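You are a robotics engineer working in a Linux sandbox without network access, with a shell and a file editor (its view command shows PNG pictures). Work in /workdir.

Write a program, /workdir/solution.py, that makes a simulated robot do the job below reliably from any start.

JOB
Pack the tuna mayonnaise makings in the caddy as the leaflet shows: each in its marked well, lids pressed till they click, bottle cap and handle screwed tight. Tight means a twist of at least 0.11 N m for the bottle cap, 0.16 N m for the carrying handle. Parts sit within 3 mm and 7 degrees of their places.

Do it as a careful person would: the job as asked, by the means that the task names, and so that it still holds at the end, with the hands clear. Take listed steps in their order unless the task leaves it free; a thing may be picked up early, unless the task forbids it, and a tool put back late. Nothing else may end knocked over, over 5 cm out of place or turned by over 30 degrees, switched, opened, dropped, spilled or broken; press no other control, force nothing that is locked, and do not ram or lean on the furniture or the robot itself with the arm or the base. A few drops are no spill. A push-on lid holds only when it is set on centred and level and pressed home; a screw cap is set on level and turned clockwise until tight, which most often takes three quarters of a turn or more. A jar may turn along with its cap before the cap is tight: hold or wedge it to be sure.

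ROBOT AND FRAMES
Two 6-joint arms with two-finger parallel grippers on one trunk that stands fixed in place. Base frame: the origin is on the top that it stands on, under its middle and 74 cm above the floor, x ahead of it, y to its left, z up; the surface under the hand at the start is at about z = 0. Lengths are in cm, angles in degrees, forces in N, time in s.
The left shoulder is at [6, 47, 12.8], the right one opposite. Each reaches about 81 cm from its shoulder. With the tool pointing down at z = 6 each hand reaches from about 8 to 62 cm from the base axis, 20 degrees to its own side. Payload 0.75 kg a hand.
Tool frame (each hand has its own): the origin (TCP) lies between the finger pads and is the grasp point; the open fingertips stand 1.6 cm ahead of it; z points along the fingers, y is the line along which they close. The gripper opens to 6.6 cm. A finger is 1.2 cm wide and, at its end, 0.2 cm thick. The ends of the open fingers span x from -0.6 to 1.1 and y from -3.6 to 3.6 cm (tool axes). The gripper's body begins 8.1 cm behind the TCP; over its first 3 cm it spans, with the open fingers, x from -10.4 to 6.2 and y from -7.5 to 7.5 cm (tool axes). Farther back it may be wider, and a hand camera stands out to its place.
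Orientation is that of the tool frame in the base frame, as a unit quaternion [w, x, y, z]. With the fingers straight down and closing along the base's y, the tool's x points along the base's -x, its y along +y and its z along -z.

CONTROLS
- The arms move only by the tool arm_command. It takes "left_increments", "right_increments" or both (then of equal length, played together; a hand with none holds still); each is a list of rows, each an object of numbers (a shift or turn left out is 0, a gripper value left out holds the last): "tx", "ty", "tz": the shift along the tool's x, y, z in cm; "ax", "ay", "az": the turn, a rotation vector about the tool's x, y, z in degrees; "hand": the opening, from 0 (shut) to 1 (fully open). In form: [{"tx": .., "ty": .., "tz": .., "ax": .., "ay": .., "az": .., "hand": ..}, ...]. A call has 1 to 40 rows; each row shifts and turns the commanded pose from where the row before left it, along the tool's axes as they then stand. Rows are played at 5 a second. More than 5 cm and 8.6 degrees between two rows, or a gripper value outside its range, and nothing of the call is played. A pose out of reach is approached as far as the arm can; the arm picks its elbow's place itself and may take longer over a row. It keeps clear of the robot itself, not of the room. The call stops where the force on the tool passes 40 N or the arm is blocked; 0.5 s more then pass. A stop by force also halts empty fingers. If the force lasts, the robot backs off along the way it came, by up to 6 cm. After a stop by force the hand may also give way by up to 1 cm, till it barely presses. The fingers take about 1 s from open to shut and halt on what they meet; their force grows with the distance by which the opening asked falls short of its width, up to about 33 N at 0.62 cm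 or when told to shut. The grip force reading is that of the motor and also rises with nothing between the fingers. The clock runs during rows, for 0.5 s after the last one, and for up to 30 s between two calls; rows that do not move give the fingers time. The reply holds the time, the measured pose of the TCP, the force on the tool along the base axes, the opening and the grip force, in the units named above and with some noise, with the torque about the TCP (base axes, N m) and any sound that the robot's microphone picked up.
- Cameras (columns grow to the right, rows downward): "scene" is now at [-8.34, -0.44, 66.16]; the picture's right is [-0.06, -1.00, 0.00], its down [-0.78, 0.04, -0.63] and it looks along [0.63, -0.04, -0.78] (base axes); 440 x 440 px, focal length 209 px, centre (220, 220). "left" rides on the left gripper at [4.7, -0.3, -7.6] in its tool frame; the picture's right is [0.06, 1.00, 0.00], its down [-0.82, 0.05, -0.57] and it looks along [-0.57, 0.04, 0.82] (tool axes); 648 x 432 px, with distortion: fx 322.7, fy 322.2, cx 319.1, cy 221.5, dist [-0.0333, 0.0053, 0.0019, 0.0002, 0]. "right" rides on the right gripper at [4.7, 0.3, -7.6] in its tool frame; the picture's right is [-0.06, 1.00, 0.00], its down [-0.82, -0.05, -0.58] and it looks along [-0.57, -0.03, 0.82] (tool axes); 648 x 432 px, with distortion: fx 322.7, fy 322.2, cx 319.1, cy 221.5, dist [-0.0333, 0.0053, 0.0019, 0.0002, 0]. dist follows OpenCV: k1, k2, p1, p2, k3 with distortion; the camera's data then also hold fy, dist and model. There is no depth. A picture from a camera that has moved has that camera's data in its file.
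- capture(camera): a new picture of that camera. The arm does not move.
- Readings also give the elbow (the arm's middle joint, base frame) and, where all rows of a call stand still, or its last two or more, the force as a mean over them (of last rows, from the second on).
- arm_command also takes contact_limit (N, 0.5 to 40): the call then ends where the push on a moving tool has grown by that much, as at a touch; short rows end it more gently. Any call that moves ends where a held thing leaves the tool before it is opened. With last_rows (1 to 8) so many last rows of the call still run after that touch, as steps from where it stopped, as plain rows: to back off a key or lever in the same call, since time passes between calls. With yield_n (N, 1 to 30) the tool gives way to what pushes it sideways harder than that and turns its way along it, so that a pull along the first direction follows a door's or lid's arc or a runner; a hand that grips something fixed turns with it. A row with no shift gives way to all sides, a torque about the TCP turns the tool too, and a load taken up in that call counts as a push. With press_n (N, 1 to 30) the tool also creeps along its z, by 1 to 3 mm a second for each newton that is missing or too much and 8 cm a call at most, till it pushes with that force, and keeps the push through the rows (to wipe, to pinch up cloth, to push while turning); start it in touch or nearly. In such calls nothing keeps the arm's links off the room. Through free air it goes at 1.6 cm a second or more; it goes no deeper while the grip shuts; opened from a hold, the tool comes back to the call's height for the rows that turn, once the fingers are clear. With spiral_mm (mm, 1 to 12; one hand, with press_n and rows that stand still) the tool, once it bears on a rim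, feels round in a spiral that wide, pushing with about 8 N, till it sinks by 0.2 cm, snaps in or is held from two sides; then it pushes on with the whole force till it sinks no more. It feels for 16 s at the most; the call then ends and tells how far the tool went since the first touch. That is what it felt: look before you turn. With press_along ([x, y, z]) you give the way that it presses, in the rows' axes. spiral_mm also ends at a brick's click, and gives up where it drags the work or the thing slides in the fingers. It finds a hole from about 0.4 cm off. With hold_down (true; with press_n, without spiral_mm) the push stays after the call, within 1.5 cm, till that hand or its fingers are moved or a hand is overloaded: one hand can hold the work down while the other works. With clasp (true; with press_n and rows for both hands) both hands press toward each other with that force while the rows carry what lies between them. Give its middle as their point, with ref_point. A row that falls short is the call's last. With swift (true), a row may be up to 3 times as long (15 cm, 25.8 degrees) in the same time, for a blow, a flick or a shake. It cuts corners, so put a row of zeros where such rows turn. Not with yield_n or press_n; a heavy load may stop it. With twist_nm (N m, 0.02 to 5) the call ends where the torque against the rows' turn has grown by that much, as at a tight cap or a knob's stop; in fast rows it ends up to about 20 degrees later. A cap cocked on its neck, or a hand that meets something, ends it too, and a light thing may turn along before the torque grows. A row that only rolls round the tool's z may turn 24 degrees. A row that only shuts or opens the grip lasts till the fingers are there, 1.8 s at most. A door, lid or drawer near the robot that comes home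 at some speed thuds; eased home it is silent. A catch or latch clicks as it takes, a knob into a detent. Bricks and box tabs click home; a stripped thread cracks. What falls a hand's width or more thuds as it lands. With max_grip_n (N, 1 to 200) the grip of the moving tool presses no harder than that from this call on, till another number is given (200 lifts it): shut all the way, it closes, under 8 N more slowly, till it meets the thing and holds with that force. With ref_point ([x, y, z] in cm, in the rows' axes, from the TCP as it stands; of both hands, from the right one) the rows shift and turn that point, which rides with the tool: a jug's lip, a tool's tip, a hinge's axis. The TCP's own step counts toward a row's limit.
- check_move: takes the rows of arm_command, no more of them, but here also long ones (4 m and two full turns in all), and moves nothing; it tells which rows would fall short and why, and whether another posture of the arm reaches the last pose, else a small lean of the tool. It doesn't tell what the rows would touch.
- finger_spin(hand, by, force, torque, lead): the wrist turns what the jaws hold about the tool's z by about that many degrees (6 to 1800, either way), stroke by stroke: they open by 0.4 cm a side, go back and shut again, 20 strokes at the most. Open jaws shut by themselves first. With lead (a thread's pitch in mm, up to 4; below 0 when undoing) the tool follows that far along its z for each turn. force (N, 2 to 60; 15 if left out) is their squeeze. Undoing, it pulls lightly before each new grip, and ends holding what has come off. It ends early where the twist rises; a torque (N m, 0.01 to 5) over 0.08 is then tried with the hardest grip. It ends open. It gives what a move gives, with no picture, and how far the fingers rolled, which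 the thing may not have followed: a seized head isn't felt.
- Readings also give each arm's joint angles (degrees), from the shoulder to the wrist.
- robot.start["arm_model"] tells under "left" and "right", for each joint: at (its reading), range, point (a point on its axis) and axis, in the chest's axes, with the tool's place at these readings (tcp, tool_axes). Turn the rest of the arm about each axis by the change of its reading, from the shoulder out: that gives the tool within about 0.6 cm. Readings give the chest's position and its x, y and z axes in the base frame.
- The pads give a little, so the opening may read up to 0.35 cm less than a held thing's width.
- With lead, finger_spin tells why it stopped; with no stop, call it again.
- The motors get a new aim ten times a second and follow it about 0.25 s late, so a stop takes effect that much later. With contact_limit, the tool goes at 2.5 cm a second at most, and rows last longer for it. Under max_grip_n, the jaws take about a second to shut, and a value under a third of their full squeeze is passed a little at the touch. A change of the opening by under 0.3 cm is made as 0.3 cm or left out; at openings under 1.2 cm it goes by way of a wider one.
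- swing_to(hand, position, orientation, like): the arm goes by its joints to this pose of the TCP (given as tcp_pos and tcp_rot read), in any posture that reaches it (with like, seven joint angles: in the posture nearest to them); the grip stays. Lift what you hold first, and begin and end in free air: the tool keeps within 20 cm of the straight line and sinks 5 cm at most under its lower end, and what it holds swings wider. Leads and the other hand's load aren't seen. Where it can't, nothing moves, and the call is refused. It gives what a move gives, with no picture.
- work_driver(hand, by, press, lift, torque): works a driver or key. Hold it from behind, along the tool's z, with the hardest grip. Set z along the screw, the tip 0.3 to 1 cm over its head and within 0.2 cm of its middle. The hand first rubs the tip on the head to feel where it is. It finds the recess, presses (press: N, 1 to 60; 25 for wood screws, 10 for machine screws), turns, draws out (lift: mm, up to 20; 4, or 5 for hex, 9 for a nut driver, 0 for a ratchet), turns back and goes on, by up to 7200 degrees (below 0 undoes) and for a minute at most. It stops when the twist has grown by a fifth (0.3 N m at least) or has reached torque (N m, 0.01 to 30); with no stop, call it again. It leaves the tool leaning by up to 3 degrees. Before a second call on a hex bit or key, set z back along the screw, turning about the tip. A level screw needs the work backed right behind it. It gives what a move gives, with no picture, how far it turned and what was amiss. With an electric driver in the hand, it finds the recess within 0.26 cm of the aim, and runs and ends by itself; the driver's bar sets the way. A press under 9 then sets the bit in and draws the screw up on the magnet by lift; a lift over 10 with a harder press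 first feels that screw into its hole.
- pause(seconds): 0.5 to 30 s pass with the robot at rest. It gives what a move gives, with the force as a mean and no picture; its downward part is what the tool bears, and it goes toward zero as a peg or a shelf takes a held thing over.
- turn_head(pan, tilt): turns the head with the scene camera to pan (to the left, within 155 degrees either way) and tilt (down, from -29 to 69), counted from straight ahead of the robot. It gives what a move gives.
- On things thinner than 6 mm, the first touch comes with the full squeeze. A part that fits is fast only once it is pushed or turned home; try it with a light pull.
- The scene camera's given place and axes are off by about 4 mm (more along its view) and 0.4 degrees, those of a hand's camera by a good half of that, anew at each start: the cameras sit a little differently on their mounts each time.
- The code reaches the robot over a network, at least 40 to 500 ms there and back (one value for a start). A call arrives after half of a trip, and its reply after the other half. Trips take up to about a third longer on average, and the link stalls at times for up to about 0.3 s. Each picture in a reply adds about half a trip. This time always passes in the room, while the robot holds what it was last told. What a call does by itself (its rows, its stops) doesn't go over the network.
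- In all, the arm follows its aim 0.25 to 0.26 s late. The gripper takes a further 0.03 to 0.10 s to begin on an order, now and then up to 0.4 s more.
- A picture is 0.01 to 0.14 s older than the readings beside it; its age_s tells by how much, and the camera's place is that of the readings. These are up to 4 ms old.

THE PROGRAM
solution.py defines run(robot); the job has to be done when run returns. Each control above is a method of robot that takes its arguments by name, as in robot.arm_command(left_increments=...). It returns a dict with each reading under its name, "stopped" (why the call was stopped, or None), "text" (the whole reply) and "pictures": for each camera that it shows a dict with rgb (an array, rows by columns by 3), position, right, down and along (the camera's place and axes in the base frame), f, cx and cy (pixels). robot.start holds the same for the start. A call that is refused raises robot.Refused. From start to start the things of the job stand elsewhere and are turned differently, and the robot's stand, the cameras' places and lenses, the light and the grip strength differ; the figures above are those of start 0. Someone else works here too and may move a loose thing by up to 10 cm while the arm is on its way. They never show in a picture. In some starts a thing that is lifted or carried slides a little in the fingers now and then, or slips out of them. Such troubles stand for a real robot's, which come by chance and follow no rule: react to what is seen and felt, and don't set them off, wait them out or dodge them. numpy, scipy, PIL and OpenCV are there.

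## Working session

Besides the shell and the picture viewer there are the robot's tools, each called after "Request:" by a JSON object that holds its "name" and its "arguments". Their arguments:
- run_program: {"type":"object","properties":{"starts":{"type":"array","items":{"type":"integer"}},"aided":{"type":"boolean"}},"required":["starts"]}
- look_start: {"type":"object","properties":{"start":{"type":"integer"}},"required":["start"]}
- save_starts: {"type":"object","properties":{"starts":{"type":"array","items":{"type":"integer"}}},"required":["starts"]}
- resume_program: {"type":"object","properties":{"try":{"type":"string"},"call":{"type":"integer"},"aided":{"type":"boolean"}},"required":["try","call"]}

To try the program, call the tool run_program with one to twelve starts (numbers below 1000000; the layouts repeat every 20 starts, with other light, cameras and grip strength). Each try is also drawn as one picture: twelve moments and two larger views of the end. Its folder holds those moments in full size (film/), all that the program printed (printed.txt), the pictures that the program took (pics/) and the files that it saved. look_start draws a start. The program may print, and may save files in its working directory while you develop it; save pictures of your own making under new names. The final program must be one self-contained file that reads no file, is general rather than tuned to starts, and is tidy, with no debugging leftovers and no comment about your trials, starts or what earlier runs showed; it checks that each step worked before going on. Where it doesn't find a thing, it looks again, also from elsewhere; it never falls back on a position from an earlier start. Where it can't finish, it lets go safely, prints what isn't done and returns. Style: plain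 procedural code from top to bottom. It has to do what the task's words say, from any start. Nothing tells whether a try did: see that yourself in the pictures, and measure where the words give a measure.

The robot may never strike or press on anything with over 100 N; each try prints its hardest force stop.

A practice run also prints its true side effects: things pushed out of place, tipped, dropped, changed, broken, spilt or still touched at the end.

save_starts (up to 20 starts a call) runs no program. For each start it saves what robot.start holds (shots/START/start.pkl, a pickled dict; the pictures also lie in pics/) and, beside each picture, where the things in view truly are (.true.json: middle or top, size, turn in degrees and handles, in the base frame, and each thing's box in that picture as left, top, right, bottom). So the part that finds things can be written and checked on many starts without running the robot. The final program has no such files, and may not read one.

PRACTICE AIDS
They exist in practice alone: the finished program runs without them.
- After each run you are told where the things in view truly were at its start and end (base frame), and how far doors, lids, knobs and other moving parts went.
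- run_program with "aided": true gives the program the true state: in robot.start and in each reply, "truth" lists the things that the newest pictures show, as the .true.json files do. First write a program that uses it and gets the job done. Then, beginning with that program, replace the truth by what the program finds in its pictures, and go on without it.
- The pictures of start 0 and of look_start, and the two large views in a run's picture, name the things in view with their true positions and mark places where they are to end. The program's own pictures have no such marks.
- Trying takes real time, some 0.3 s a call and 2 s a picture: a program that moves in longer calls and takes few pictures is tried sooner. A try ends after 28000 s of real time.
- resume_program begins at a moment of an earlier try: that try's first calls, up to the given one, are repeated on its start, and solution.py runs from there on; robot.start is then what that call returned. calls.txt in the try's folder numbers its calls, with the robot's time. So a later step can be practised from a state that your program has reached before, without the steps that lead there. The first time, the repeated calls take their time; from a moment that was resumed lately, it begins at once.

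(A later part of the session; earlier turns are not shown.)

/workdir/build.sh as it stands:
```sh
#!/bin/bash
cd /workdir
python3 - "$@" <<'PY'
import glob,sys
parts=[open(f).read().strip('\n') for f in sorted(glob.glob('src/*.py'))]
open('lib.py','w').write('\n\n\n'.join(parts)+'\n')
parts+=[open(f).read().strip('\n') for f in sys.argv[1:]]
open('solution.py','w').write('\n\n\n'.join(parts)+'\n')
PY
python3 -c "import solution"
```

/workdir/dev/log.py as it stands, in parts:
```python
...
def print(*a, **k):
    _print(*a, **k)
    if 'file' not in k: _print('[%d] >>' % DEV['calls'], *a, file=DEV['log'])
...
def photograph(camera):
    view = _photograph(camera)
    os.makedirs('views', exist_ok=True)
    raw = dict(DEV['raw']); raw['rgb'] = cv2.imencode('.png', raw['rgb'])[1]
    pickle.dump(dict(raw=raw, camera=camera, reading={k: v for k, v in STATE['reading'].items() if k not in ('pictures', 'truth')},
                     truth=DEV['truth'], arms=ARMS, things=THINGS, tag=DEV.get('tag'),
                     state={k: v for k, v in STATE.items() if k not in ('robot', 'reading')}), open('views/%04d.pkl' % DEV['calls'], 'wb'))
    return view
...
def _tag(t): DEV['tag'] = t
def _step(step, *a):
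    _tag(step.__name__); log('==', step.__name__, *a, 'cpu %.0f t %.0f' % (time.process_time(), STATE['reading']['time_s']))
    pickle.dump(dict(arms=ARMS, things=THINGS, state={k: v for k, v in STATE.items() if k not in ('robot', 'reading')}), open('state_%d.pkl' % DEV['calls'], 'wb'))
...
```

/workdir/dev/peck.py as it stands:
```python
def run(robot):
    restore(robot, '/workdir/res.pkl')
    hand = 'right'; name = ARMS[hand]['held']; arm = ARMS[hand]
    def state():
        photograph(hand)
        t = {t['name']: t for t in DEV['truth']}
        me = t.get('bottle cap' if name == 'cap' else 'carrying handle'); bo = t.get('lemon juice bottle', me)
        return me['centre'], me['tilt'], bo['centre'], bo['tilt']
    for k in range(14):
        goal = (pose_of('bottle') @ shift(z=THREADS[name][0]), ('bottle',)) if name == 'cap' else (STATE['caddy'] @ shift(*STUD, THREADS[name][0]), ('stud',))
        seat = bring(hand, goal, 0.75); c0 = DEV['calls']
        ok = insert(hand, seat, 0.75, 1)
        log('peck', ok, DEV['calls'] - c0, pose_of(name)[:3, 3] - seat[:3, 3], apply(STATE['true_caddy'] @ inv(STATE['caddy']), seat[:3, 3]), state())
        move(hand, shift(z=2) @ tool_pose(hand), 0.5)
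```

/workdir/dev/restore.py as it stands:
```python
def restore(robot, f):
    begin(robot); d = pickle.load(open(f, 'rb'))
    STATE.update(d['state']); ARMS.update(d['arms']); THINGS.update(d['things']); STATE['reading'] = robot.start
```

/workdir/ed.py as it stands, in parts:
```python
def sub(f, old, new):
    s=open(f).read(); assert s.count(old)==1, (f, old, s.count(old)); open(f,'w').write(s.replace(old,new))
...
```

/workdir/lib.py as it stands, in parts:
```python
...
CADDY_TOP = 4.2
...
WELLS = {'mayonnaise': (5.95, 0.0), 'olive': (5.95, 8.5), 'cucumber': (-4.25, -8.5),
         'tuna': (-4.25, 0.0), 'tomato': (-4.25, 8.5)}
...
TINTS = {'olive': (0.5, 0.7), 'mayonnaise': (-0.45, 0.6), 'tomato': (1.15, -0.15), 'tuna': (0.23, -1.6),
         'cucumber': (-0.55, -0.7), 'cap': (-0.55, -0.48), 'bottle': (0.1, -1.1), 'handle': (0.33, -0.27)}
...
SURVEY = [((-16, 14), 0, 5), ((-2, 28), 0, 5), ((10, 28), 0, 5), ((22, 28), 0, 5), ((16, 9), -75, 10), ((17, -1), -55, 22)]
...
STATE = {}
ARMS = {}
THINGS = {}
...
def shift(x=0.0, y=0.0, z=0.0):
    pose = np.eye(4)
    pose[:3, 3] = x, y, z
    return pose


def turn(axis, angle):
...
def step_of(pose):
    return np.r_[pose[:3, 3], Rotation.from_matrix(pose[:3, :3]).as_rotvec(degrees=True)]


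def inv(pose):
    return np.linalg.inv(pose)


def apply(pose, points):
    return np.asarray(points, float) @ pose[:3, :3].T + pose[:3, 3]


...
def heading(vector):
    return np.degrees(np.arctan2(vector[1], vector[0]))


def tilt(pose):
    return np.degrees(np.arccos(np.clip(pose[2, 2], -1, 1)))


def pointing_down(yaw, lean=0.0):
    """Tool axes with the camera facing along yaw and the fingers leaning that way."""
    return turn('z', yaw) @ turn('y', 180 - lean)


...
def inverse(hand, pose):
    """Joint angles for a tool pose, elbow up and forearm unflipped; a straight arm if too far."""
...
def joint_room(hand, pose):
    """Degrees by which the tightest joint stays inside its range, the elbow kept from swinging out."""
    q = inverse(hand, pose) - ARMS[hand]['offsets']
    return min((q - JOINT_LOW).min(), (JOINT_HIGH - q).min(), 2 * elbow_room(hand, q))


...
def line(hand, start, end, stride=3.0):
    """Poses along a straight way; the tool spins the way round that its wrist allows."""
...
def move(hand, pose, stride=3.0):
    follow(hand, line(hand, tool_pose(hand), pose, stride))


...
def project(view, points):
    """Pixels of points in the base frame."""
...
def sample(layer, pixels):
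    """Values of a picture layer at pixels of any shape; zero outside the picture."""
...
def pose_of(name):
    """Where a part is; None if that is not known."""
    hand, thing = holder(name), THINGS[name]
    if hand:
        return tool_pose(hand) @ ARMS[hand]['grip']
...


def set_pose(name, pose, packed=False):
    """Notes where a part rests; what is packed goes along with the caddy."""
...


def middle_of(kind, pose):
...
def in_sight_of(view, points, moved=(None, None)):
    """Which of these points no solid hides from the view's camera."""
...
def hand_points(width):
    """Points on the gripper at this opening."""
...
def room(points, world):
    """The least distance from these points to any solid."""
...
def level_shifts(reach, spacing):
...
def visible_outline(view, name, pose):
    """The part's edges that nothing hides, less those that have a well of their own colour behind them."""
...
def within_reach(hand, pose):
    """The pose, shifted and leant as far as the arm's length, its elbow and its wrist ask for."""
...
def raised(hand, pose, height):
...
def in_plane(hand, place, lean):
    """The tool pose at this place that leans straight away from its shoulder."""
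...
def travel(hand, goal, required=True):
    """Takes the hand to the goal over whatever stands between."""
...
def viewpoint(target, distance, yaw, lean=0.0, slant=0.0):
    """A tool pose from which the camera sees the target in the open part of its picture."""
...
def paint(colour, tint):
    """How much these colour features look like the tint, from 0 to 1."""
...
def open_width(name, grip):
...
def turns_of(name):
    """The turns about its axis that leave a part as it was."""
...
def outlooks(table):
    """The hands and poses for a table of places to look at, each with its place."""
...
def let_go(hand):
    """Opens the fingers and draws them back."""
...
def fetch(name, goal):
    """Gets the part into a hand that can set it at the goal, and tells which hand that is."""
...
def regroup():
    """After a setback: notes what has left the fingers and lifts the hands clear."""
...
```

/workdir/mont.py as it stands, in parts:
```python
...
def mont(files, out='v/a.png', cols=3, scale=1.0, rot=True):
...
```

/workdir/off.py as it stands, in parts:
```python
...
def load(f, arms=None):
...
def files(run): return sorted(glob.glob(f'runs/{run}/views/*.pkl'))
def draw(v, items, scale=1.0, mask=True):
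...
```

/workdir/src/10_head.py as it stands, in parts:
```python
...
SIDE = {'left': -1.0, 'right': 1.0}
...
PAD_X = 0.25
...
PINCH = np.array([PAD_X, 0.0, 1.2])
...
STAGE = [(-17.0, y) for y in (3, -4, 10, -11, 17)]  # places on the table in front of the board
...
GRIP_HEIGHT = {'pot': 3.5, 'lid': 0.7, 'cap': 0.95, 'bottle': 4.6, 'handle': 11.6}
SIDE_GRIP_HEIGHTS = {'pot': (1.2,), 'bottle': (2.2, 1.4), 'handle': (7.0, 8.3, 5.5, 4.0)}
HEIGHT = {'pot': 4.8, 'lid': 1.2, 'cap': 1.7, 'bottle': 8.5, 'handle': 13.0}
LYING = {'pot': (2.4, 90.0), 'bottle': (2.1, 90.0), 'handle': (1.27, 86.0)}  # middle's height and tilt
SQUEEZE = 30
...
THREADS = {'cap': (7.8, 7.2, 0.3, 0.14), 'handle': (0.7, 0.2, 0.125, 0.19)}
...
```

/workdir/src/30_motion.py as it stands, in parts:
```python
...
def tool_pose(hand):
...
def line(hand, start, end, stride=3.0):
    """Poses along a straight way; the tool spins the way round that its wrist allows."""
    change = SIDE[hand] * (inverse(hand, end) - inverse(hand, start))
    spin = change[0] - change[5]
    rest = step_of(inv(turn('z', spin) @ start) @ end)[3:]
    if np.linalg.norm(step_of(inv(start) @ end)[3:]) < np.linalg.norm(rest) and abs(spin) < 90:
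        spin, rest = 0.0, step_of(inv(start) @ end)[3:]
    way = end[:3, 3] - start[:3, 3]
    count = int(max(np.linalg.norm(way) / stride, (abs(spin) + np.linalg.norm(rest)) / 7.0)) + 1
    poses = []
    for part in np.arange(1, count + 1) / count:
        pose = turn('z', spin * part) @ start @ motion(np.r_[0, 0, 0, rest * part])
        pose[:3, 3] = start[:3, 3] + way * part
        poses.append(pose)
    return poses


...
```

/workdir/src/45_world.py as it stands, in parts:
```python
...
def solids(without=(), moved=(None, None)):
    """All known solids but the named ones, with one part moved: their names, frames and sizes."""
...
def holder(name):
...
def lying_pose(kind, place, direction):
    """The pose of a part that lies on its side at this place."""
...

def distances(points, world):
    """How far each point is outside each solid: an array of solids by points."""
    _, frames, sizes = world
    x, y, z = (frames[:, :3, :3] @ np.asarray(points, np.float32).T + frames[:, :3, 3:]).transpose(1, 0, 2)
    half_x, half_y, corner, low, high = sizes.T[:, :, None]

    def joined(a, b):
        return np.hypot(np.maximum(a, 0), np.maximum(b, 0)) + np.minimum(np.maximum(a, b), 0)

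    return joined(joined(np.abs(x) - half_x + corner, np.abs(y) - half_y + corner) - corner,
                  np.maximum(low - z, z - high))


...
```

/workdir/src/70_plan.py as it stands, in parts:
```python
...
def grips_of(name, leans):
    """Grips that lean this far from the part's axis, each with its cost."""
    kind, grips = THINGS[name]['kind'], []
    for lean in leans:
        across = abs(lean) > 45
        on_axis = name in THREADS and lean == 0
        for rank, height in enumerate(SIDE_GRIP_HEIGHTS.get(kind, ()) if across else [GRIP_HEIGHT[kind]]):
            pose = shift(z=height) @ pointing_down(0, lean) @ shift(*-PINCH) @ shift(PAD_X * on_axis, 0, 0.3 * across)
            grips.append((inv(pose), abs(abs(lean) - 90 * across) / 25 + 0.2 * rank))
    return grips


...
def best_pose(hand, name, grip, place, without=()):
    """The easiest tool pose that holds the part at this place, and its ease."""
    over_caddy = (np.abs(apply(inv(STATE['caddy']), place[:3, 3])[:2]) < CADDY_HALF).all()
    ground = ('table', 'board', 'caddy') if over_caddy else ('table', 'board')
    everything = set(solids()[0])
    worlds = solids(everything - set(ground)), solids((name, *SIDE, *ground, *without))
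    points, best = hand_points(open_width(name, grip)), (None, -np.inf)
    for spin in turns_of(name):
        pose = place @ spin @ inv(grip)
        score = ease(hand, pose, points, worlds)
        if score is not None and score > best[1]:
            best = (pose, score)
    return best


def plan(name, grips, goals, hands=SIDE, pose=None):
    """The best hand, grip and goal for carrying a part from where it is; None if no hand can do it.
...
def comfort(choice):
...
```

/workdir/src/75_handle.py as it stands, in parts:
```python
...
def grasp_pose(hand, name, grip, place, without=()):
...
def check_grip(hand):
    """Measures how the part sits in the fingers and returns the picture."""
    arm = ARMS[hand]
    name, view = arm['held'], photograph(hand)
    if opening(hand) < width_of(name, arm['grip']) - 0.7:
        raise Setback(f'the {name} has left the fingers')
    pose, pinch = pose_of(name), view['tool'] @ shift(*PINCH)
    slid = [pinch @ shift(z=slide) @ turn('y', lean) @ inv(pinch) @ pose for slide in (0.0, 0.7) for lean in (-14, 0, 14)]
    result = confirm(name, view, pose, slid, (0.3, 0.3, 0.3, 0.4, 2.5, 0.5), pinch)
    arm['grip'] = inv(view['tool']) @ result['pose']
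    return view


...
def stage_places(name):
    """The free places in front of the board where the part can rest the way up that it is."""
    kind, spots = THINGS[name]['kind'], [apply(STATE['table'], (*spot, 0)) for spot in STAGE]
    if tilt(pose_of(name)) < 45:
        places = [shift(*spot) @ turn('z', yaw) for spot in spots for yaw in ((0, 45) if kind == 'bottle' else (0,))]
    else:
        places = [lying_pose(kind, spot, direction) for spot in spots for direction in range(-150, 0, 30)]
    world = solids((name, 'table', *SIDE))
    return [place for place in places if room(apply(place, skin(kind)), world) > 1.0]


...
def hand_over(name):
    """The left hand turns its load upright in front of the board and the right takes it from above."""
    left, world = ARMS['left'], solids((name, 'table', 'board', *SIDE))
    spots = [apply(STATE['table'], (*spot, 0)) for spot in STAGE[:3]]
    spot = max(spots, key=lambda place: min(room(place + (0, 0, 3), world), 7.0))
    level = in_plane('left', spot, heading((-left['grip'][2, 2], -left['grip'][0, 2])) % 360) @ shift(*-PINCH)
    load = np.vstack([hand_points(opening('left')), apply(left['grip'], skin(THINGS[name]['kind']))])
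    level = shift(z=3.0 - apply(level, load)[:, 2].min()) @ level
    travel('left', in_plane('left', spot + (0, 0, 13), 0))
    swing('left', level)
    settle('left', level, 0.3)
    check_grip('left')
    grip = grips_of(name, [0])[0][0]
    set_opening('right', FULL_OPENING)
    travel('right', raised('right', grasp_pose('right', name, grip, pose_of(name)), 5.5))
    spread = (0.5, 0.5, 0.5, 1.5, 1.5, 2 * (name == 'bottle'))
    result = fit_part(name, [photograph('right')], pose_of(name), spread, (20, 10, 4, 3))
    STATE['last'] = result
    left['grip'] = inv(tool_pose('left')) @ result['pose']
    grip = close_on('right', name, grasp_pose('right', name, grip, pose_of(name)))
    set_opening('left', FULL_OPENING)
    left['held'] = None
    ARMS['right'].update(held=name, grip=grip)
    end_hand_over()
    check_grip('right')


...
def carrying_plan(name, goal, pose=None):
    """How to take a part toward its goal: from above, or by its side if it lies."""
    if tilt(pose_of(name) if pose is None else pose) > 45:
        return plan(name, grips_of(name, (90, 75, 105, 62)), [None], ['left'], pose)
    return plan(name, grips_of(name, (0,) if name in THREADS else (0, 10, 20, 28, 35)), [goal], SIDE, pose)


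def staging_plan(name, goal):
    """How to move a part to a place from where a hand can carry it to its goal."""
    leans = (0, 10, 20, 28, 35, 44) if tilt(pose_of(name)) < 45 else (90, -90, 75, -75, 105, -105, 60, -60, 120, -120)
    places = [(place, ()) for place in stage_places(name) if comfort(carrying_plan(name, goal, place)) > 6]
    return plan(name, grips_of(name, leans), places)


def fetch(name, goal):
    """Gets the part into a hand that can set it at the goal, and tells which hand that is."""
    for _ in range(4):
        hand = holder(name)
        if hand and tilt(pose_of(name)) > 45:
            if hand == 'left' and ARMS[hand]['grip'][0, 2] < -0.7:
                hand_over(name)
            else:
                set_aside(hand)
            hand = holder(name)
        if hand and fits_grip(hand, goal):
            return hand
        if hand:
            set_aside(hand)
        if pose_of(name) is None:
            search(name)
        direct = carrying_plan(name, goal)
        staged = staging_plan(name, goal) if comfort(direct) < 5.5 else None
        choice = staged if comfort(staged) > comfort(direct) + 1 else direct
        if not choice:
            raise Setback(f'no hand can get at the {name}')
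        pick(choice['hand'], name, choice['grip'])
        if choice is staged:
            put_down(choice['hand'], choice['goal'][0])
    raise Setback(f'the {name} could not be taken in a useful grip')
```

View /workdir/v/a.png

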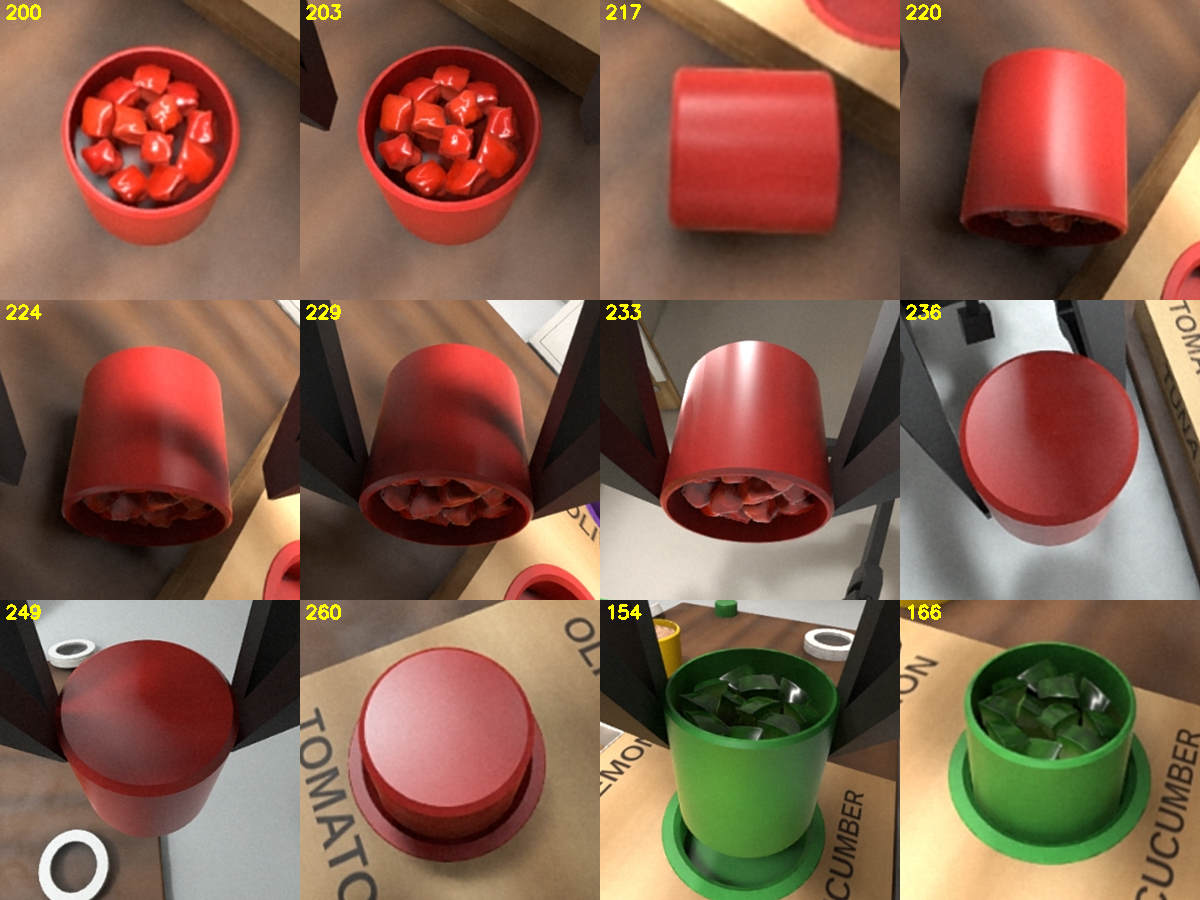

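```bash
cd /workdir && export OMP_NUM_THREADS=1; cat > d4.py <<'EOF'
from off import *
import lib
fs=[f for f in files('030_start59') if int(f[-8:-4])<=56]
v=load(fs[-1]); print(fs[-1], v['hand'])
st=list(outlooks(SURVEY))
for i in range(1,len(st)):
    if st[i][0]!=st[i-1][0]: continue
    hand=st[i][0]; a,b=st[i-1][1],st[i][1]
    poses=[within_reach(hand,p) for p in line(hand,a,b,3.2)]
    steps=np.array([step_of(inv(p)@q) for p,q in zip([a]+poses,poses)])
    print(hand,i,b[:3,3],inverse(hand,b),'max',np.linalg.norm(steps[:,:3],axis=1).max().round(1),np.linalg.norm(steps[:,3:],axis=1).max().round(1))
    if np.linalg.norm(steps[:,:3],axis=1).max()>4.5:
        for p,o in zip(poses,line(hand,a,b,3.2)): print('    ',o[:3,3],p[:3,3],inverse(hand,p))
print(ARMS['right']['shoulder'])
EOF
python3 d4.py; sed -n 50,58p runs/030_start59/calls.txt | cut -c1-200
```

```text
runs/030_start59/views/0056.pkl right
left 1 [21.89 20.15 21.27] [ 62.26 -10.49 104.71  -4.45  83.47  62.67] max 2.8 0.0
left 2 [33.89 20.25 21.27] [45.69  2.76 89.71 -3.6  84.04 45.96] max 3.0 0.0
left 3 [45.88 20.35 21.27] [34.97 21.68 63.12 -2.86 91.1  34.82] max 3.0 0.0
left 4 [44.76  9.7  20.58] [ 41.9   33.03  46.23   5.45  92.33 -32.48] max 0.9 6.3
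left 5 [40.9   1.58 18.35] [52.1  29.07 59.44  1.16 69.52 -3.09] max 1.9 4.7
right 7 [ 23.34 -35.85  21.27] [ 35.54 -32.07 122.5   -2.91  85.5   35.66] max 5.1 0.0
     [ 10.39 -23.94  21.27] [ 12.64 -23.94  21.27] [ 78.03 -23.41 116.34  -4.9   86.05  78.33]
     [ 12.54 -25.93  21.27] [ 17.29 -25.93  21.27] [ 65.62 -24.25 116.99  -4.57  85.21  65.92]
     [ 14.7  -27.91  21.27] [ 19.95 -27.91  21.27] [ 57.39 -25.18 117.7   -4.23  84.79  57.67]
     [ 16.86 -29.9   21.27] [ 21.61 -29.9   21.27] [ 50.95 -26.43 118.63  -3.9   84.65  51.21]
     [ 19.02 -31.88  21.27] [ 22.77 -31.88  21.27] [ 45.16 -27.81 119.63  -3.56  84.66  45.38]
     [ 21.18 -33.86  21.27] [ 23.18 -33.86  21.27] [ 40.37 -29.88 121.06  -3.25  85.01  40.55]
     [ 23.34 -35.85  21.27] [ 23.34 -35.85  21.27] [ 35.54 -32.07 122.5   -2.91  85.5   35.66]
right 8 [ 34.34 -35.75  21.27] [ 22.9  -13.29 107.49  -1.97  81.2   23.12] max 2.8 0.0
right 9 [ 46.34 -35.65  21.27] [16.36  8.2  82.67 -1.41 84.33 16.44] max 3.0 0.0
right 10 [ 44.91 -25.1   20.58] [ 25.99  12.35  78.7    7.6   82.42 -49.59] max 0.9 6.3
right 11 [ 40.89 -16.96  18.35] [ 37.98   6.25  93.5    7.32  59.33 -19.59] max 1.9 4.7
[  6.01 -46.98  12.81]
50 124.3 s arm_command
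51 124.5 s capture
52 127.3 s arm_command
53 127.5 s capture
54 132.7 s arm_command
55 136.6 s arm_command
56 136.7 s capture
57 138.7 s pause
58 139.5 s arm_command
```

```bash
cd /workdir && export OMP_NUM_THREADS=1; sed -n '/== screw_on handle/,$p' runs/030_start43/log.txt | grep -v roll | cut -c1-170 | head -40; echo; sed -n '/== pack_in_well mayo/,/== pack_in_well olive/p' runs/030_start43/log.txt | cut -c1-170 | head -14;  echo; grep -A12 "^\[405\] LOSE" runs/030_start45/log.txt | cut -c1-170
```

```text
[450] == screw_on handle stud cpu 51 t 746
[450] pick right handle lean 90
[453] look 95/0.77/0.77 handle true [46.0, -8.8, 2.5] t86 | err [-0.06 -0.02 -0.01] tilt 86.3
[457] look 79/0.66/0.66 handle true [46.0, -8.8, 2.5] t86 | err [-0.07  0.01 -0.13] tilt 86.9
[462] >> Setback: the fingers did not shut on the handle as they should.
[462] -- regroup
[465] pick right handle lean 90
[468] look 84/0.80/0.80 handle true [46.0, -8.8, 2.5] t86 | err [ 0.02  0.13 -0.12] tilt 86.9
[471] look 73/0.73/0.73 handle true [46.0, -8.8, 2.5] t86 | err [-0.06  0.13 -0.14] tilt 86.6
[473] closed 1.54 q [ 46.3  51.8  45.5  -7.1  87.  -43.6]
[475] grip 52/0.74/0.00 handle true [46.1, -9.4, 4.5] t86 | err [-0.07 -0.07 -0.05] tilt 86.7
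[475] -- put_down right
[477] grip 51/0.72/0.00 handle true [15.2, 0.0, 4.1] t85 | err [-0.11  0.14  0.2 ] tilt 86.3
[481] look 68/0.66/0.66 handle true [15.0, -0.1, 1.3] t86 | err [-0.06  0.37 -0.04] tilt 87.0
[481] pick left handle lean 90
[485] look 97/0.97/0.97 handle true [15.0, -0.1, 1.3] t86 | err [-0.08  0.02  0.04] tilt 87.3
[488] look 82/0.87/0.87 handle true [15.0, -0.1, 1.3] t86 | err [-0.09 -0.2  -0.01] tilt 88.4
[490] closed 1.51 q [ 79.   31.2  85.    3.8  59.1 -12.7]
[492] grip 40/0.91/0.00 handle true [15.0, 0.4, 3.5] t87 | err [-0.04 -0.27  0.05] tilt 89.0
[492] -- hand_over handle
[496] grip 27/0.61/0.00 handle true [14.8, 0.8, 9.6] t3 | err [-0.19 -0.12  0.22] tilt 0.4
[506] closed 3.0 q [80.8 29.2 61.4 -5.6 92.1  1.1]
[507] -- end_hand_over
[512] grip 59/0.83/0.00 handle true [29.2, -42.6, 18.2] t3 | err [-0.28 -0.08 -0.18] tilt 1.4
[514] grip 51/0.69/0.00 handle true [32.8, -7.3, 16.5] t2 | err [-0.   -0.17 -0.08] tilt 2.4
[514] caddy 63/0.43/0.00 [-0.04 -0.22 -0.    0.    0.   -0.1 ]
[516] grip 67/0.89/0.00 handle true [32.5, -7.4, 12.9] t0 | err [-0.05 -0.08 -0.14] tilt 0.3
[519] lower 0.30 True [-0.05 -0.06  0.3 ]
[520] press 5  [-2.2, -2.3, 4.8] [ 0.84 -4.12 13.34]
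[560] caddy 99/0.66/0.00 [-0.03 -0.2   0.03 -0.01 -0.   -0.25]
[560] inspect 54/0.64/0.00 handle true [32.5, -7.4, 10.9] t0 | err [ 0.07 -0.04  0.03] tilt 0.4 beside 0.03 above -0.00 lean 0.4
[560] == clear_away cpu 66 t 988
[561] >> The caddy is packed.

[62] == pack_in_well mayonnaise cpu 25 t 132
[62] pick left mayonnaise lean 10
[66] look 93/0.89/0.89 mayonnaise true [48.9, 31.2, 3.6] t0 | err [-0.3   0.22 -0.2 ] tilt 0.2
[71] LOSE 5/0.05/0.00 mayonnaise true [40.8, 26.1, 3.6] t0 | err [ 7.73  5.44 -0.2 ] tilt 0.2
[71] identify mayonnaise 1 0.00 None
[71] >> Setback: the mayonnaise is not where it was.
[71] -- regroup
[74] search mayonnaise
[76] identify mayonnaise 1 0.70 [40.37 27.24  3.74]
[76] found mayonnaise true [40.8, 26.1, 3.6] t0 | err [-0.33  0.33  0.14] tilt 0.2
[76] pick left mayonnaise lean 10
[79] look 88/0.85/0.83 mayonnaise true [40.8, 26.1, 3.6] t0 | err [-0.24  0.21  0.05] tilt 0.3
[82] look 92/0.88/0.88 mayonnaise true [40.8, 26.1, 3.6] t0 | err [-0.24  0.19 -0.06] tilt 0.2
[84] closed 4.66 q [ 30.    9.6 112.4   3.5  45.5  -0.8]

[405] LOSE 29/0.25/0.13 lid 2 true [31.0, 23.5, 1.8] t0 | err [ 9.14 -3.43  0.05] tilt 1.8
[405] identify lid 2 1 0.17 [29.35 19.07  1.92]
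[405] >> Setback: the lid 2 is not where it was.
[405] -- regroup
[408] search lid 2
[410] identify lid 2 1 0.93 [30.44 23.43  1.83]
[410] found lid 2 true [31.0, 23.5, 1.8] t0 | err [ 0.09 -0.09  0.03] tilt 1.7
[410] pick left lid 2 lean 0
[413] look 102/0.91/0.91 lid 2 true [31.0, 23.5, 1.8] t0 | err [ 0.09 -0.04  0.09] tilt 1.0
[416] look 104/0.92/0.92 lid 2 true [31.0, 23.5, 1.8] t0 | err [ 0.11 -0.    0.09] tilt 0.4
[420] closed 5.49 q [ 44.6   8.7 120.1  -1.2  49.    6.6]
[422] grip 88/0.89/0.00 lid 2 true [30.9, 23.5, 4.8] t0 | err [0.16 0.01 0.11] tilt 0.1
[424] grip 88/0.89/0.00 lid 2 true [38.2, 0.6, 12.1] t1 | err [ 0.   -0.07  0.13] tilt 0.4
```

```bash
cd /workdir && export OMP_NUM_THREADS=1; cat > ev9.py <<'EOF'
from zoom import *
import sys,collections
def unevenness(view, end):
    grid = level_shifts(2.0, 0.1).reshape(41, 41, 3)
    pixels = project(view, apply(end, grid))
    inside = np.float32((np.linalg.norm(grid, axis=2) < 1.95) & (sample(view['free'], pixels) > 0.99))[..., None]
    fine, coarse = (ndimage.gaussian_filter(sample(view['colour'], pixels) * inside, (blur, blur, 0))
                    / (ndimage.gaussian_filter(inside, (blur, blur, 0)) + 1e-6) for blur in (1.0, 3.0))
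    d = np.linalg.norm(fine - coarse, axis=2)[inside[..., 0] > 0]
    return np.percentile(d, 70) if len(d) > 700 else np.nan
res=collections.defaultdict(list)
for run in sys.argv[1:]:
    for f in files(run):
        d=pickle.load(open(f,'rb'))
        if d['tag']!='pack_in_well': continue
        v=load(f)
        for name in WELLS:
            P=pose_of(name)
            if P is None or any(t['packed'] for t in THINGS.values() if t['kind']=='lid'): continue
            t=[t for t in v['truth'] if name in t['name']]
            if not t: continue
            F=STATE['table']@shift(z=CADDY_TOP)@inv(STATE['true_caddy'])
            if np.linalg.norm(apply(F,t[0]['centre'])-middle_of('pot',P))>1.0: continue
            eye=apply(inv(P),v['camera'][:3,3]); z=4.73 if eye[2]>2.4 else 0.05
            dist=np.linalg.norm(eye-(0,0,z)); c=abs(eye[2]-z)/dist
            if dist>25 or c<0.2 or not in_sight_of(v,apply(P,[(0,0,z)]),(name,P))[0]: continue
            u=unevenness(v,P@shift(z=z))
            if np.isnan(u): continue
            if t[0]['tilt']>45: print(f[-8:-4],name,t[0]['tilt'],'z',z,'cos %.2f u %.3f'%(c,u))
            else: res[name].append((u,c,dist))
for n,r in res.items():
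    r=np.array(r); print(n,len(r),np.round(np.percentile(r[:,0],[0,5,50,100]),3).tolist(),r[r[:,0].argmin()])
EOF
python3 ev9.py 030_start52 030_start43 030_start54 030_start55 025_start20
```

```text
0220 tomato 90 z 0.05 cos 0.22 u 0.167
0224 tomato 90 z 0.05 cos 0.33 u 0.157
0229 tomato 90 z 0.05 cos 0.38 u 0.222
0233 tomato 180 z 0.05 cos 0.38 u 0.248
0236 tomato 180 z 4.73 cos 0.95 u 0.063
0249 tomato 179 z 4.73 cos 0.85 u 0.047
0251 tomato 179 z 4.73 cos 0.84 u 0.040
0253 tomato 179 z 4.73 cos 0.85 u 0.035
0260 tomato 180 z 4.73 cos 0.94 u 0.013
mayonnaise 43 [0.061, 0.078, 0.109, 0.13] [ 0.06  0.87 14.53]
olive 56 [0.103, 0.178, 0.231, 0.313] [ 0.1   0.3  22.43]
tuna 40 [0.064, 0.075, 0.098, 0.176] [ 0.06  0.7  18.17]
tomato 31 [0.265, 0.265, 0.286, 0.427] [ 0.26  0.95 15.66]
cucumber 38 [0.106, 0.176, 0.243, 0.306] [ 0.11  0.51 24.77]
```

```bash
cd /workdir && export OMP_NUM_THREADS=1; python3 - <<'EOF'
s=open('ev9.py').read()
a=s.index('def unevenness'); b=s.index('res=coll')
s=s[:a]+'''def unevenness(view, end, name):
    grid = level_shifts(2.0, 0.1).reshape(41, 41, 3)
    pixels = project(view, apply(end, grid))
    inside = np.float32((np.linalg.norm(grid, axis=2) < 1.95) & (sample(view['free'], pixels) > 0.99))[..., None]
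    col=sample(view['colour'], pixels); m=inside[...,0]>0
    if m.sum()<700: return None
    g=lambda blur: ndimage.gaussian_filter(col * inside, (blur, blur, 0)) / (ndimage.gaussian_filter(inside, (blur, blur, 0)) + 1e-6)
    out=[]
    for a,b in ((1,3),(0.7,1.4),(1,2)):
        d=g(a)-g(b)
        out+=[np.linalg.norm(d,axis=2)[m].mean(), np.abs(d[...,0])[m].mean()]
    return np.array(out+[paint(col[m],TINTS[name]).mean()])
'''+s[b:]
s=s.replace("u=unevenness(v,P@shift(z=z))\n            if np.isnan(u): continue","u=unevenness(v,P@shift(z=z),name)\n            if u is None: continue")
s=s.replace("'cos %.2f u %.3f'%(c,u))","np.round(u*100,1))").replace("append((u,c,dist))","append(u)")
s=s[:s.index("    r=np.array(r)")]+"    r=np.array(r); print(n,len(r),np.round(r.min(0)*100,1),np.round(np.median(r,0)*100,1),r[:,-1].max())\n"
open('ev9.py','w').write(s)
EOF
python3 ev9.py 030_start52 030_start43 030_start54 030_start55 025_start20
```

```text
0220 tomato 90 z 0.05 [13.2 10.6  6.4  4.6  7.7  5.9 94. ]
0224 tomato 90 z 0.05 [12.8  9.2  7.   4.7  8.   5.6 92.1]
0229 tomato 90 z 0.05 [17.2 13.6  9.2  6.9 10.6  8.2 93.1]
0233 tomato 180 z 0.05 [19.7 15.6 10.2  7.7 11.9  9.3 95. ]
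0236 tomato 180 z 4.73 [ 5.2  3.7  1.7  1.1  2.5  1.7 91.2]
0249 tomato 179 z 4.73 [ 4.   2.6  1.5  0.9  2.   1.2 88.5]
0251 tomato 179 z 4.73 [ 4.3  3.   1.8  1.1  2.3  1.5 63.4]
0253 tomato 179 z 4.73 [ 3.3  2.8  1.1  0.8  1.6  1.3 60.5]
0260 tomato 180 z 4.73 [ 1.1  0.8  0.4  0.3  0.5  0.4 56.5]
mayonnaise 43 [5.6 5.1 3.  2.6 3.9 3.6 1.8] [ 8.8  7.9  4.1  3.8  5.1  4.6 15.5] 0.34815580827740705
olive 56 [ 8.9  5.3  3.2  2.2  4.7  3.  27.9] [18.9 15.6  9.1  7.8 11.2  9.5 44.2] 0.7691350567707932
tuna 40 [6.1 4.5 3.6 1.9 4.5 2.5 0. ] [9.4 7.7 6.  5.7 6.1 5.3 2.1] 0.1742313927856006
tomato 31 [20.9 17.1 11.4  8.5 13.2 10.5 83.7] [24.  19.6 12.8  9.7 14.9 11.8 89.9] 0.9331163835885748
cucumber 38 [ 8.8  6.6  4.5  3.3  5.4  4.  80.4] [20.3 15.8 10.8  8.2 12.5  9.6 85.2] 0.9491415223545908
```

```bash
cd /workdir && export OMP_NUM_THREADS=1; cat ed.py; cat dev/restore.py; python3 - <<'EOF'
from ed import *
sub('src/30_motion.py','''(abs(spin) + np.linalg.norm(rest)) / 7.0)) + 1''','''(abs(spin) + np.linalg.norm(rest)) / 6.6)) + 1''')
sub('src/30_motion.py','''    arm = ARMS[hand]
    for first in range(0, len(poses), 40):''','''    arm = ARMS[hand]
    poses = [pose for start, end in zip([tool_pose(hand)] + poses, poses) for pose in line(hand, start, end, 3.5)]
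    for first in range(0, len(poses), 40):''')
sub('src/10_head.py',"SIDE_GRIP_HEIGHTS = {'pot': (1.2,), ","SIDE_GRIP_HEIGHTS = {'pot': (1.2,), 'cap': (0.8,), ")
sub('src/10_head.py',"LYING = {'pot': (2.4, 90.0), ","LYING = {'pot': (2.4, 90.0), 'cap': (1.5, 90.0), ")
sub('src/45_world.py','''def distances(points, world):''','''def upturned(kind):
    """The pose of a part that stands on its head at the origin."""
    return shift(z=HEIGHT[kind]) @ turn('x', 180)


def stance(pose):
    return ('upright', 'lying', 'upturned')[round(tilt(pose) / 90)]


def distances(points, world):''')
sub('src/70_plan.py','''        across = abs(lean) > 45
        on_axis = name in THREADS and lean == 0
        for rank, height in enumerate(SIDE_GRIP_HEIGHTS.get(kind, ()) if across else [GRIP_HEIGHT[kind]]):
            pose = shift(z=height) @ pointing_down(0, lean) @ shift(*-PINCH) @ shift(PAD_X * on_axis, 0, 0.3 * across)
            grips.append((inv(pose), abs(abs(lean) - 90 * across) / 25 + 0.2 * rank))''','''        quarters, on_axis = round(abs(lean) / 90), name in THREADS and lean == 0
        heights = ([GRIP_HEIGHT[kind]], SIDE_GRIP_HEIGHTS.get(kind, ()), [HEIGHT[kind] - GRIP_HEIGHT[kind]])[quarters]
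        for rank, height in enumerate(heights):
            pose = shift(z=height) @ pointing_down(0, lean) @ shift(*-PINCH) @ shift(PAD_X * on_axis, 0, 0.3 * (quarters == 1))
            grips.append((inv(pose), abs(abs(lean) - 90 * quarters) / 25 + 0.2 * rank))''')
sub('src/70_plan.py','''    worlds = solids(everything - set(ground)), solids((name, *SIDE, *ground, *without))''','''    idle = [side for side in SIDE if side == hand or side != holder(name)]
    worlds = solids(everything - set(ground)), solids((name, *idle, *ground, *without))''')
sub('src/75_handle.py','''    if tilt(pose_of(name)) < 45:
        places = [shift(*spot) @ turn('z', yaw) for spot in spots for yaw in ((0, 45) if kind == 'bottle' else (0,))]
    else:
        places = [lying_pose(kind, spot, direction) for spot in spots for direction in range(-150, 0, 30)]
''','''    if stance(pose_of(name)) == 'lying':
        places = [lying_pose(kind, spot, direction) for spot in spots for direction in range(-150, 0, 30)]
    elif stance(pose_of(name)) == 'upturned':
        places = [shift(*spot) @ upturned(kind) for spot in spots]
    else:
        places = [shift(*spot) @ turn('z', yaw) for spot in spots for yaw in ((0, 45) if kind == 'bottle' else (0,))]
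''')
sub('src/75_handle.py','''    level = in_plane('left', spot, heading((-left['grip'][2, 2], -left['grip'][0, 2])) % 360) @ shift(*-PINCH)
''','''    lean = min(heading((-left['grip'][2, 2], -left['grip'][0, 2])) % 360, 110)
    level = in_plane('left', spot, lean) @ shift(*-PINCH)
''')
sub('src/75_handle.py','''    travel('right', raised('right', grasp_pose('right', name, grip, pose_of(name)), 5.5))''','''    travel('right', within_reach('right', grasp_pose('right', name, grip, pose_of(name)) @ shift(z=-5.5)))''')
sub('src/75_handle.py','''    """How to take a part toward its goal: from above, or by its side if it lies."""
    if tilt(pose_of(name) if pose is None else pose) > 45:
        return plan(name, grips_of(name, (90, 75, 105, 62)), [None], ['left'], pose)
''','''    """How to take a part toward its goal; what is not upright goes by way of the left hand."""
    rests = stance(pose_of(name) if pose is None else pose)
    if rests != 'upright':
        return plan(name, grips_of(name, (90, 75, 105, 62) if rests == 'lying' else (137, 143)), [None], ['left'], pose)
''')
sub('src/75_handle.py','''    leans = (0, 10, 20, 28, 35, 44) if tilt(pose_of(name)) < 45 else (90, -90, 75, -75, 105, -105, 60, -60, 120, -120)
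    places = [(place, ()) for place in stage_places(name) if comfort(carrying_plan(name, goal, place)) > 6]
''','''    leans = {'upright': (0, 10, 20, 28, 35, 44), 'lying': (90, -90, 75, -75, 105, -105, 60, -60, 120, -120),
             'upturned': (180, -170, -160, -152, -145)}[stance(pose_of(name))]
    places = [(place, ()) for place in stage_places(name) if comfort(carrying_plan(name, goal, place)) > 5.5]
''')
sub('src/75_handle.py',"ARMS[hand]['grip'][0, 2] < -0.7:","ARMS[hand]['grip'][0, 2] < -0.55:")
EOF
./build.sh dev/log.py; ls runs/030_start54/state*; cat > d5.py <<'EOF'
from off import *
import sys
run='030_start54'; n=sys.argv[1]
v=load([f for f in files(run) if int(f[-8:-4])<=int(n)][-1])
d=pickle.load(open(f'runs/{run}/state_{n}.pkl','rb')); ARMS.update(d['arms']); THINGS.update(d['things']); STATE.update(d['state'])
for name in ('lid 1','cap','olive'):
    k=THINGS[name]['kind']; old=dict(THINGS[name])
    for spot in STAGE:
        P=shift(*apply(STATE['table'],(*spot,0)))@upturned(k)
        c=carrying_plan(name,None,P)
        print(name,spot,c and (round(c['ease'],1),round(180-tilt(c['grip'])),inverse('left',best_pose('left',name,c['grip'],P)[0])))
EOF
python3 d5.py $(ls runs/030_start54/state* | sed 's/.*state_//;s/.pkl//' | sort -n | sed -n 7p)
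```

```text
def sub(f, old, new):
    s=open(f).read(); assert s.count(old)==1, (f, old, s.count(old)); open(f,'w').write(s.replace(old,new))
def between(f, a, b, new):
    s=open(f).read(); i=s.index(a); j=s.index(b,i) if b else len(s); open(f,'w').write(s[:i]+new+s[j:])
def restore(robot, f):
    begin(robot); d = pickle.load(open(f, 'rb'))
    STATE.update(d['state']); ARMS.update(d['arms']); THINGS.update(d['things']); STATE['reading'] = robot.start
runs/030_start54/state_0.pkl
runs/030_start54/state_118.pkl
runs/030_start54/state_149.pkl
runs/030_start54/state_175.pkl
runs/030_start54/state_203.pkl
runs/030_start54/state_236.pkl
runs/030_start54/state_266.pkl
runs/030_start54/state_295.pkl
runs/030_start54/state_329.pkl
runs/030_start54/state_361.pkl
runs/030_start54/state_408.pkl
runs/030_start54/state_450.pkl
runs/030_start54/state_535.pkl
runs/030_start54/state_62.pkl
runs/030_start54/state_91.pkl
lid 1 (-17.0, 3) (np.float64(5.4), 143, array([  82.86,   17.69,  119.7 ,  -50.88,    9.94, -119.21]))
lid 1 (-17.0, -4) (np.float64(5.2), 143, array([  83.98,   27.27,  102.61,  -31.37,   16.22, -138.41]))
lid 1 (-17.0, 10) (np.float64(6.2), 143, array([ 82.98,  45.78,  67.67, -10.38, 102.12, -15.94]))
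lid 1 (-17.0, -11) (np.float64(5.8), 143, array([  84.78,   38.08,   82.43,  -21.36,   24.93, -148.57]))
lid 1 (-17.0, 17) (np.float64(6.2), 143, array([ 81.97,  33.5 ,  91.08, -10.73,  91.03, -14.76]))
cap (-17.0, 3) (np.float64(6.4), 143, array([  82.86,   17.32,  119.62,  -48.98,   10.22, -121.14]))
cap (-17.0, -4) (np.float64(6.5), 143, array([ 77.85,  26.87, 102.72,  27.78,  15.77, 143.36]))
cap (-17.0, 10) (np.float64(7.3), 143, array([ 82.98,  45.56,  67.58, -10.39, 102.43, -16.  ]))
cap (-17.0, -11) (np.float64(6.7), 143, array([  84.78,   37.83,   82.35,  -21.11,   25.24, -148.85]))
cap (-17.0, 17) (np.float64(7.3), 143, array([ 81.97,  33.23,  91.01, -10.74,  91.37, -14.83]))
olive (-17.0, 3) (np.float64(6.6), 143, array([  82.86,   13.8 ,  118.58,  -34.56,   13.65, -135.87]))
olive (-17.0, -4) (np.float64(6.7), 143, array([ 77.85,  23.95, 101.73,  22.53,  19.31, 148.87]))
olive (-17.0, 10) (np.float64(7.3), 143, array([ 82.98,  43.44,  66.39, -10.54, 105.69, -16.62]))
olive (-17.0, -11) (np.float64(6.7), 143, array([ 77.  ,  36.28,  79.72,  26.34,  32.  , 138.5 ]))
olive (-17.0, 17) (np.float64(7.5), 143, array([76.54, 32.01, 87.49, -2.1 , 97.44, -3.03]))
```

```bash
cd /workdir && export OMP_NUM_THREADS=1
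cp runs/030_start54/state_203.pkl res.pkl; cat > dev/flip.py <<'EOF'
def run(robot):
    restore(robot, '/workdir/res.pkl' if os.path.exists('/workdir/res.pkl') else 'res.pkl')
    lid = max((n for n in THINGS if n.startswith('lid')), key=lambda n: pose_of(n)[1, 3])
    for name in (lid, 'cap'):
        kind = THINGS[name]['kind']
        _tag('pretend')
        set_pose(name, pose_of(name) @ upturned(kind))
        goal = (pose_of('tuna') @ shift(z=6), tuple(THINGS))
        try:
            hand = fetch(name, goal)
            _tag('flipped')
            ARMS[hand]['grip'] = ARMS[hand]['grip'] @ upturned(kind)
            photograph(hand)
            places = [p for p in stage_places(name) if best_pose(hand, name, ARMS[hand]['grip'], p)[0] is not None]
            place = places[-1 if name == lid else 0]
            tool = grasp_pose(hand, name, ARMS[hand]['grip'], place)
            travel(hand, raised(hand, tool, 2.5)); photograph(hand)
            move(hand, shift(z=-0.1) @ tool, 0.4); let_go(hand); photograph(hand)
            for d, yaw, lean in ((30, 70, 5), (22, 30, 25)):
                travel(hand, within_reach(hand, viewpoint(pose_of(name)[:3, 3], d, yaw, lean)), False); photograph(hand)
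        except Setback as s:
            print('Setback', s); regroup()
    _step(clear_away)
EOF
./build.sh dev/log.py dev/restore.py dev/flip.py; grep -n "res.pkl" dev/peck.py
```

```text
2:    restore(robot, '/workdir/res.pkl')
```

Request:
{"name": "resume_program", "arguments": {"try": "030_start54", "call": 203, "aided": true}}

```text
start 54: the program ran to its end; ended at 432 s after 34 calls; force stops 0; side effects: caddy lid2 is still touched; picture: runs/031_start54/film.png
truly, at the start (base frame, cm): red tomato pot middle [28.7, 20.8, 3.6], turned 151.0 degrees; yellow tuna pot middle [23.0, -27.6, 3.6], turned 14.0 degrees; green cucumber pot middle [33.8, 32.5, 3.6], turned 27.0 degrees; purple olive pot middle [44.4, -39.9, 3.6], turned -105.0 degrees; blue mayonnaise pot middle [40.3, 17.5, 3.6], turned 138.0 degrees; lemon juice bottle middle [57.7, 28.2, 2.1], turned 94.0 degrees; pot lid middle [50.8, -30.1, 1.8], turned -20.0 degrees; pot lid middle [31.5, -20.8, 1.8], turned -19.0 degrees; pot lid middle [40.0, 25.0, 1.8], turned -90.0 degrees; pot lid middle [46.1, -5.2, 1.8], turned 170.0 degrees; pot lid middle [47.8, -22.0, 1.8], turned -90.0 degrees; bottle cap middle [35.6, -35.4, 2.1], turned 120.0 degrees; carrying handle middle [48.8, 7.1, 2.5], turned 18.0 degrees; wooden caddy middle [31.8, -3.0, 3.4], turned -90.0 degrees; makings board middle [36.0, -3.0, 1.4], turned -90.0 degrees; caddy leaflet middle [63.0, -3.0, 13.3], turned -90.0 degrees
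truly, at the end (base frame, cm): 
Setback the right hand has no room at the lid 4
Setback the right hand was stopped in row 31 (right hand): the held thing left the tool; the commanded pose is now the measured one
```

```bash
cd /workdir && export OMP_NUM_THREADS=1; cut -c1-170 runs/031_start54/log.txt; cat > d6.py <<'EOF'
from off import *
import sys
v=load([f for f in files('031_start54') if int(f[-8:-4])<=int(sys.argv[1])][-1]); print(v['file'])
name=ARMS['left']['held']; P=pose_of(name); print(name,P[:3,3],P[:3,2],inverse('left',tool_pose('left')),tool_pose('left')[:3,3])
grip=grips_of(name,[0])[0][0]; pts=hand_points(open_width(name,grip)); W=solids((name,'right','table','board'))
for spin in turns_of(name)[::2]:
    T=P@spin@inv(grip); print(inverse('right',T),round(joint_room('right',T),1),round(T[2,2],2),round(room(apply(T,pts),W),2))
EOF
python3 d6.py 22
```

```text
[0] pick left lid 4 lean 143
[3] look 97/0.86/0.86 lid 4 true [40.0, 25.0, 1.8] t0 | err [-0.08  0.03  0.08] tilt 179.1
[6] look 87/0.95/0.95 lid 4 true [40.0, 25.0, 1.8] t0 | err [-0.06  0.03  0.11] tilt 179.7
[9] closed 5.44 q [ 33.8  45.7  66.3  -2.  105.    3.2]
[11] grip 75/0.95/0.00 lid 4 true [40.0, 25.0, 4.5] t0 | err [-0.12  0.09  0.11] tilt 179.2
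[11] -- hand_over lid 4
[14] grip 53/0.68/0.00 lid 4 true [14.4, -0.3, 15.2] t148 | err [0.22 0.06 0.12] tilt 46.5
[15] >> Setback the right hand has no room at the lid 4
[15] -- regroup
[16] -- end_hand_over
[18] pick right cap lean 180
[21] look 42/0.72/0.72 cap true [35.6, -35.4, 2.1] t0 | err [-0.21  0.01 -0.16] tilt 179.7
[28] closed 2.85 q [ 21.9   5.5 123.2  -0.9  52.1   5.5]
[30] grip 29/0.97/0.00 cap true [35.4, -35.4, 4.7] t1 | err [-0.25  0.04 -0.07] tilt 179.8
[30] -- put_down right
[31] STOP arm_command stopped in row 31 (right hand): the held thing left the tool; the commanded pose is now the measured one
[31] >> Setback the right hand was stopped in row 31 (right hand): the held thing left the tool; the commanded pose is now the measured one
[31] -- regroup
[32] LOSE 29/0.97/0.00 cap true [35.4, -35.4, 4.7] t1 | err [-20.62  35.15  -1.66] tilt 178.6
[34] == clear_away cpu 3 t 432
runs/031_start54/views/0021.pkl
lid 4 [29.59 41.92 23.95] [ 0.38 -0.02 -0.92] [ 10.96 -21.27 107.94   1.33  94.04  10.85] [29.88 41.91 24.68]
[  70.     84.13   11.31  -22.16 -101.32  136.85] -18.5 0.92 0.0
[  69.97   84.13   11.31  -22.16 -101.33  116.89] -18.5 0.92 -0.38
[  69.95   84.13   11.31  -22.16 -101.34   96.9 ] -18.5 0.92 -0.39
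[  69.95   84.14   11.31  -22.16 -101.35   76.9 ] -18.5 0.92 0.0
[  69.96   84.16   11.31  -22.16 -101.36   56.88] -18.5 0.92 0.56
[  69.99   84.18   11.31  -22.16 -101.37   36.84] -18.5 0.92 1.14
[  70.04   84.2    11.31  -22.17 -101.37   16.79] -18.6 0.92 2.25
[  70.08   84.22   11.31  -22.17 -101.37   -3.26] -18.6 0.92 1.22
[  70.13   84.24   11.31  -22.18 -101.37  -23.31] -18.6 0.92 0.52
[  70.18   84.25   11.31  -22.18 -101.37  -43.36] -18.6 0.92 -0.04
[  70.21   84.26   11.31  -22.19 -101.36  -63.39] -18.6 0.92 -0.38
[  70.23   84.25   11.31  -22.19 -101.35  -83.41] -18.6 0.92 -0.38
[  70.23   84.24   11.31  -22.19 -101.34 -103.4 ] -18.6 0.92 -0.04
[  70.21   84.22   11.31  -22.19 -101.33 -123.38] -18.6 0.92 0.54
[  70.18   84.2    11.31  -22.18 -101.32 -143.34] -18.6 0.92 1.18
[  70.14   84.18   11.31  -22.18 -101.32 -163.3 ] -18.5 0.92 2.29
[  70.09   84.16   11.31  -22.17 -101.31  176.76] -18.5 0.92 1.17
[  70.04   84.14   11.31  -22.16 -101.32  156.81] -18.5 0.92 0.53
```

```bash
cd /workdir && export OMP_NUM_THREADS=1; python3 - <<'EOF'
from off import *
ims=[]
for n in (11,14):
    v=load(f'runs/031_start54/views/{n:04d}.pkl'); P=pose_of('lid 4'); ims.append(draw(v,[(P,visible_outline(v,'lid 4',P))]))
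mont(ims,cols=2)
EOF
tail -5 runs/031_start54/calls.txt
```

```text
233 419.6 s capture
234 426.9 s arm_command
235 428.6 s pause
236 430.0 s arm_command
237 431.8 s arm_command
```

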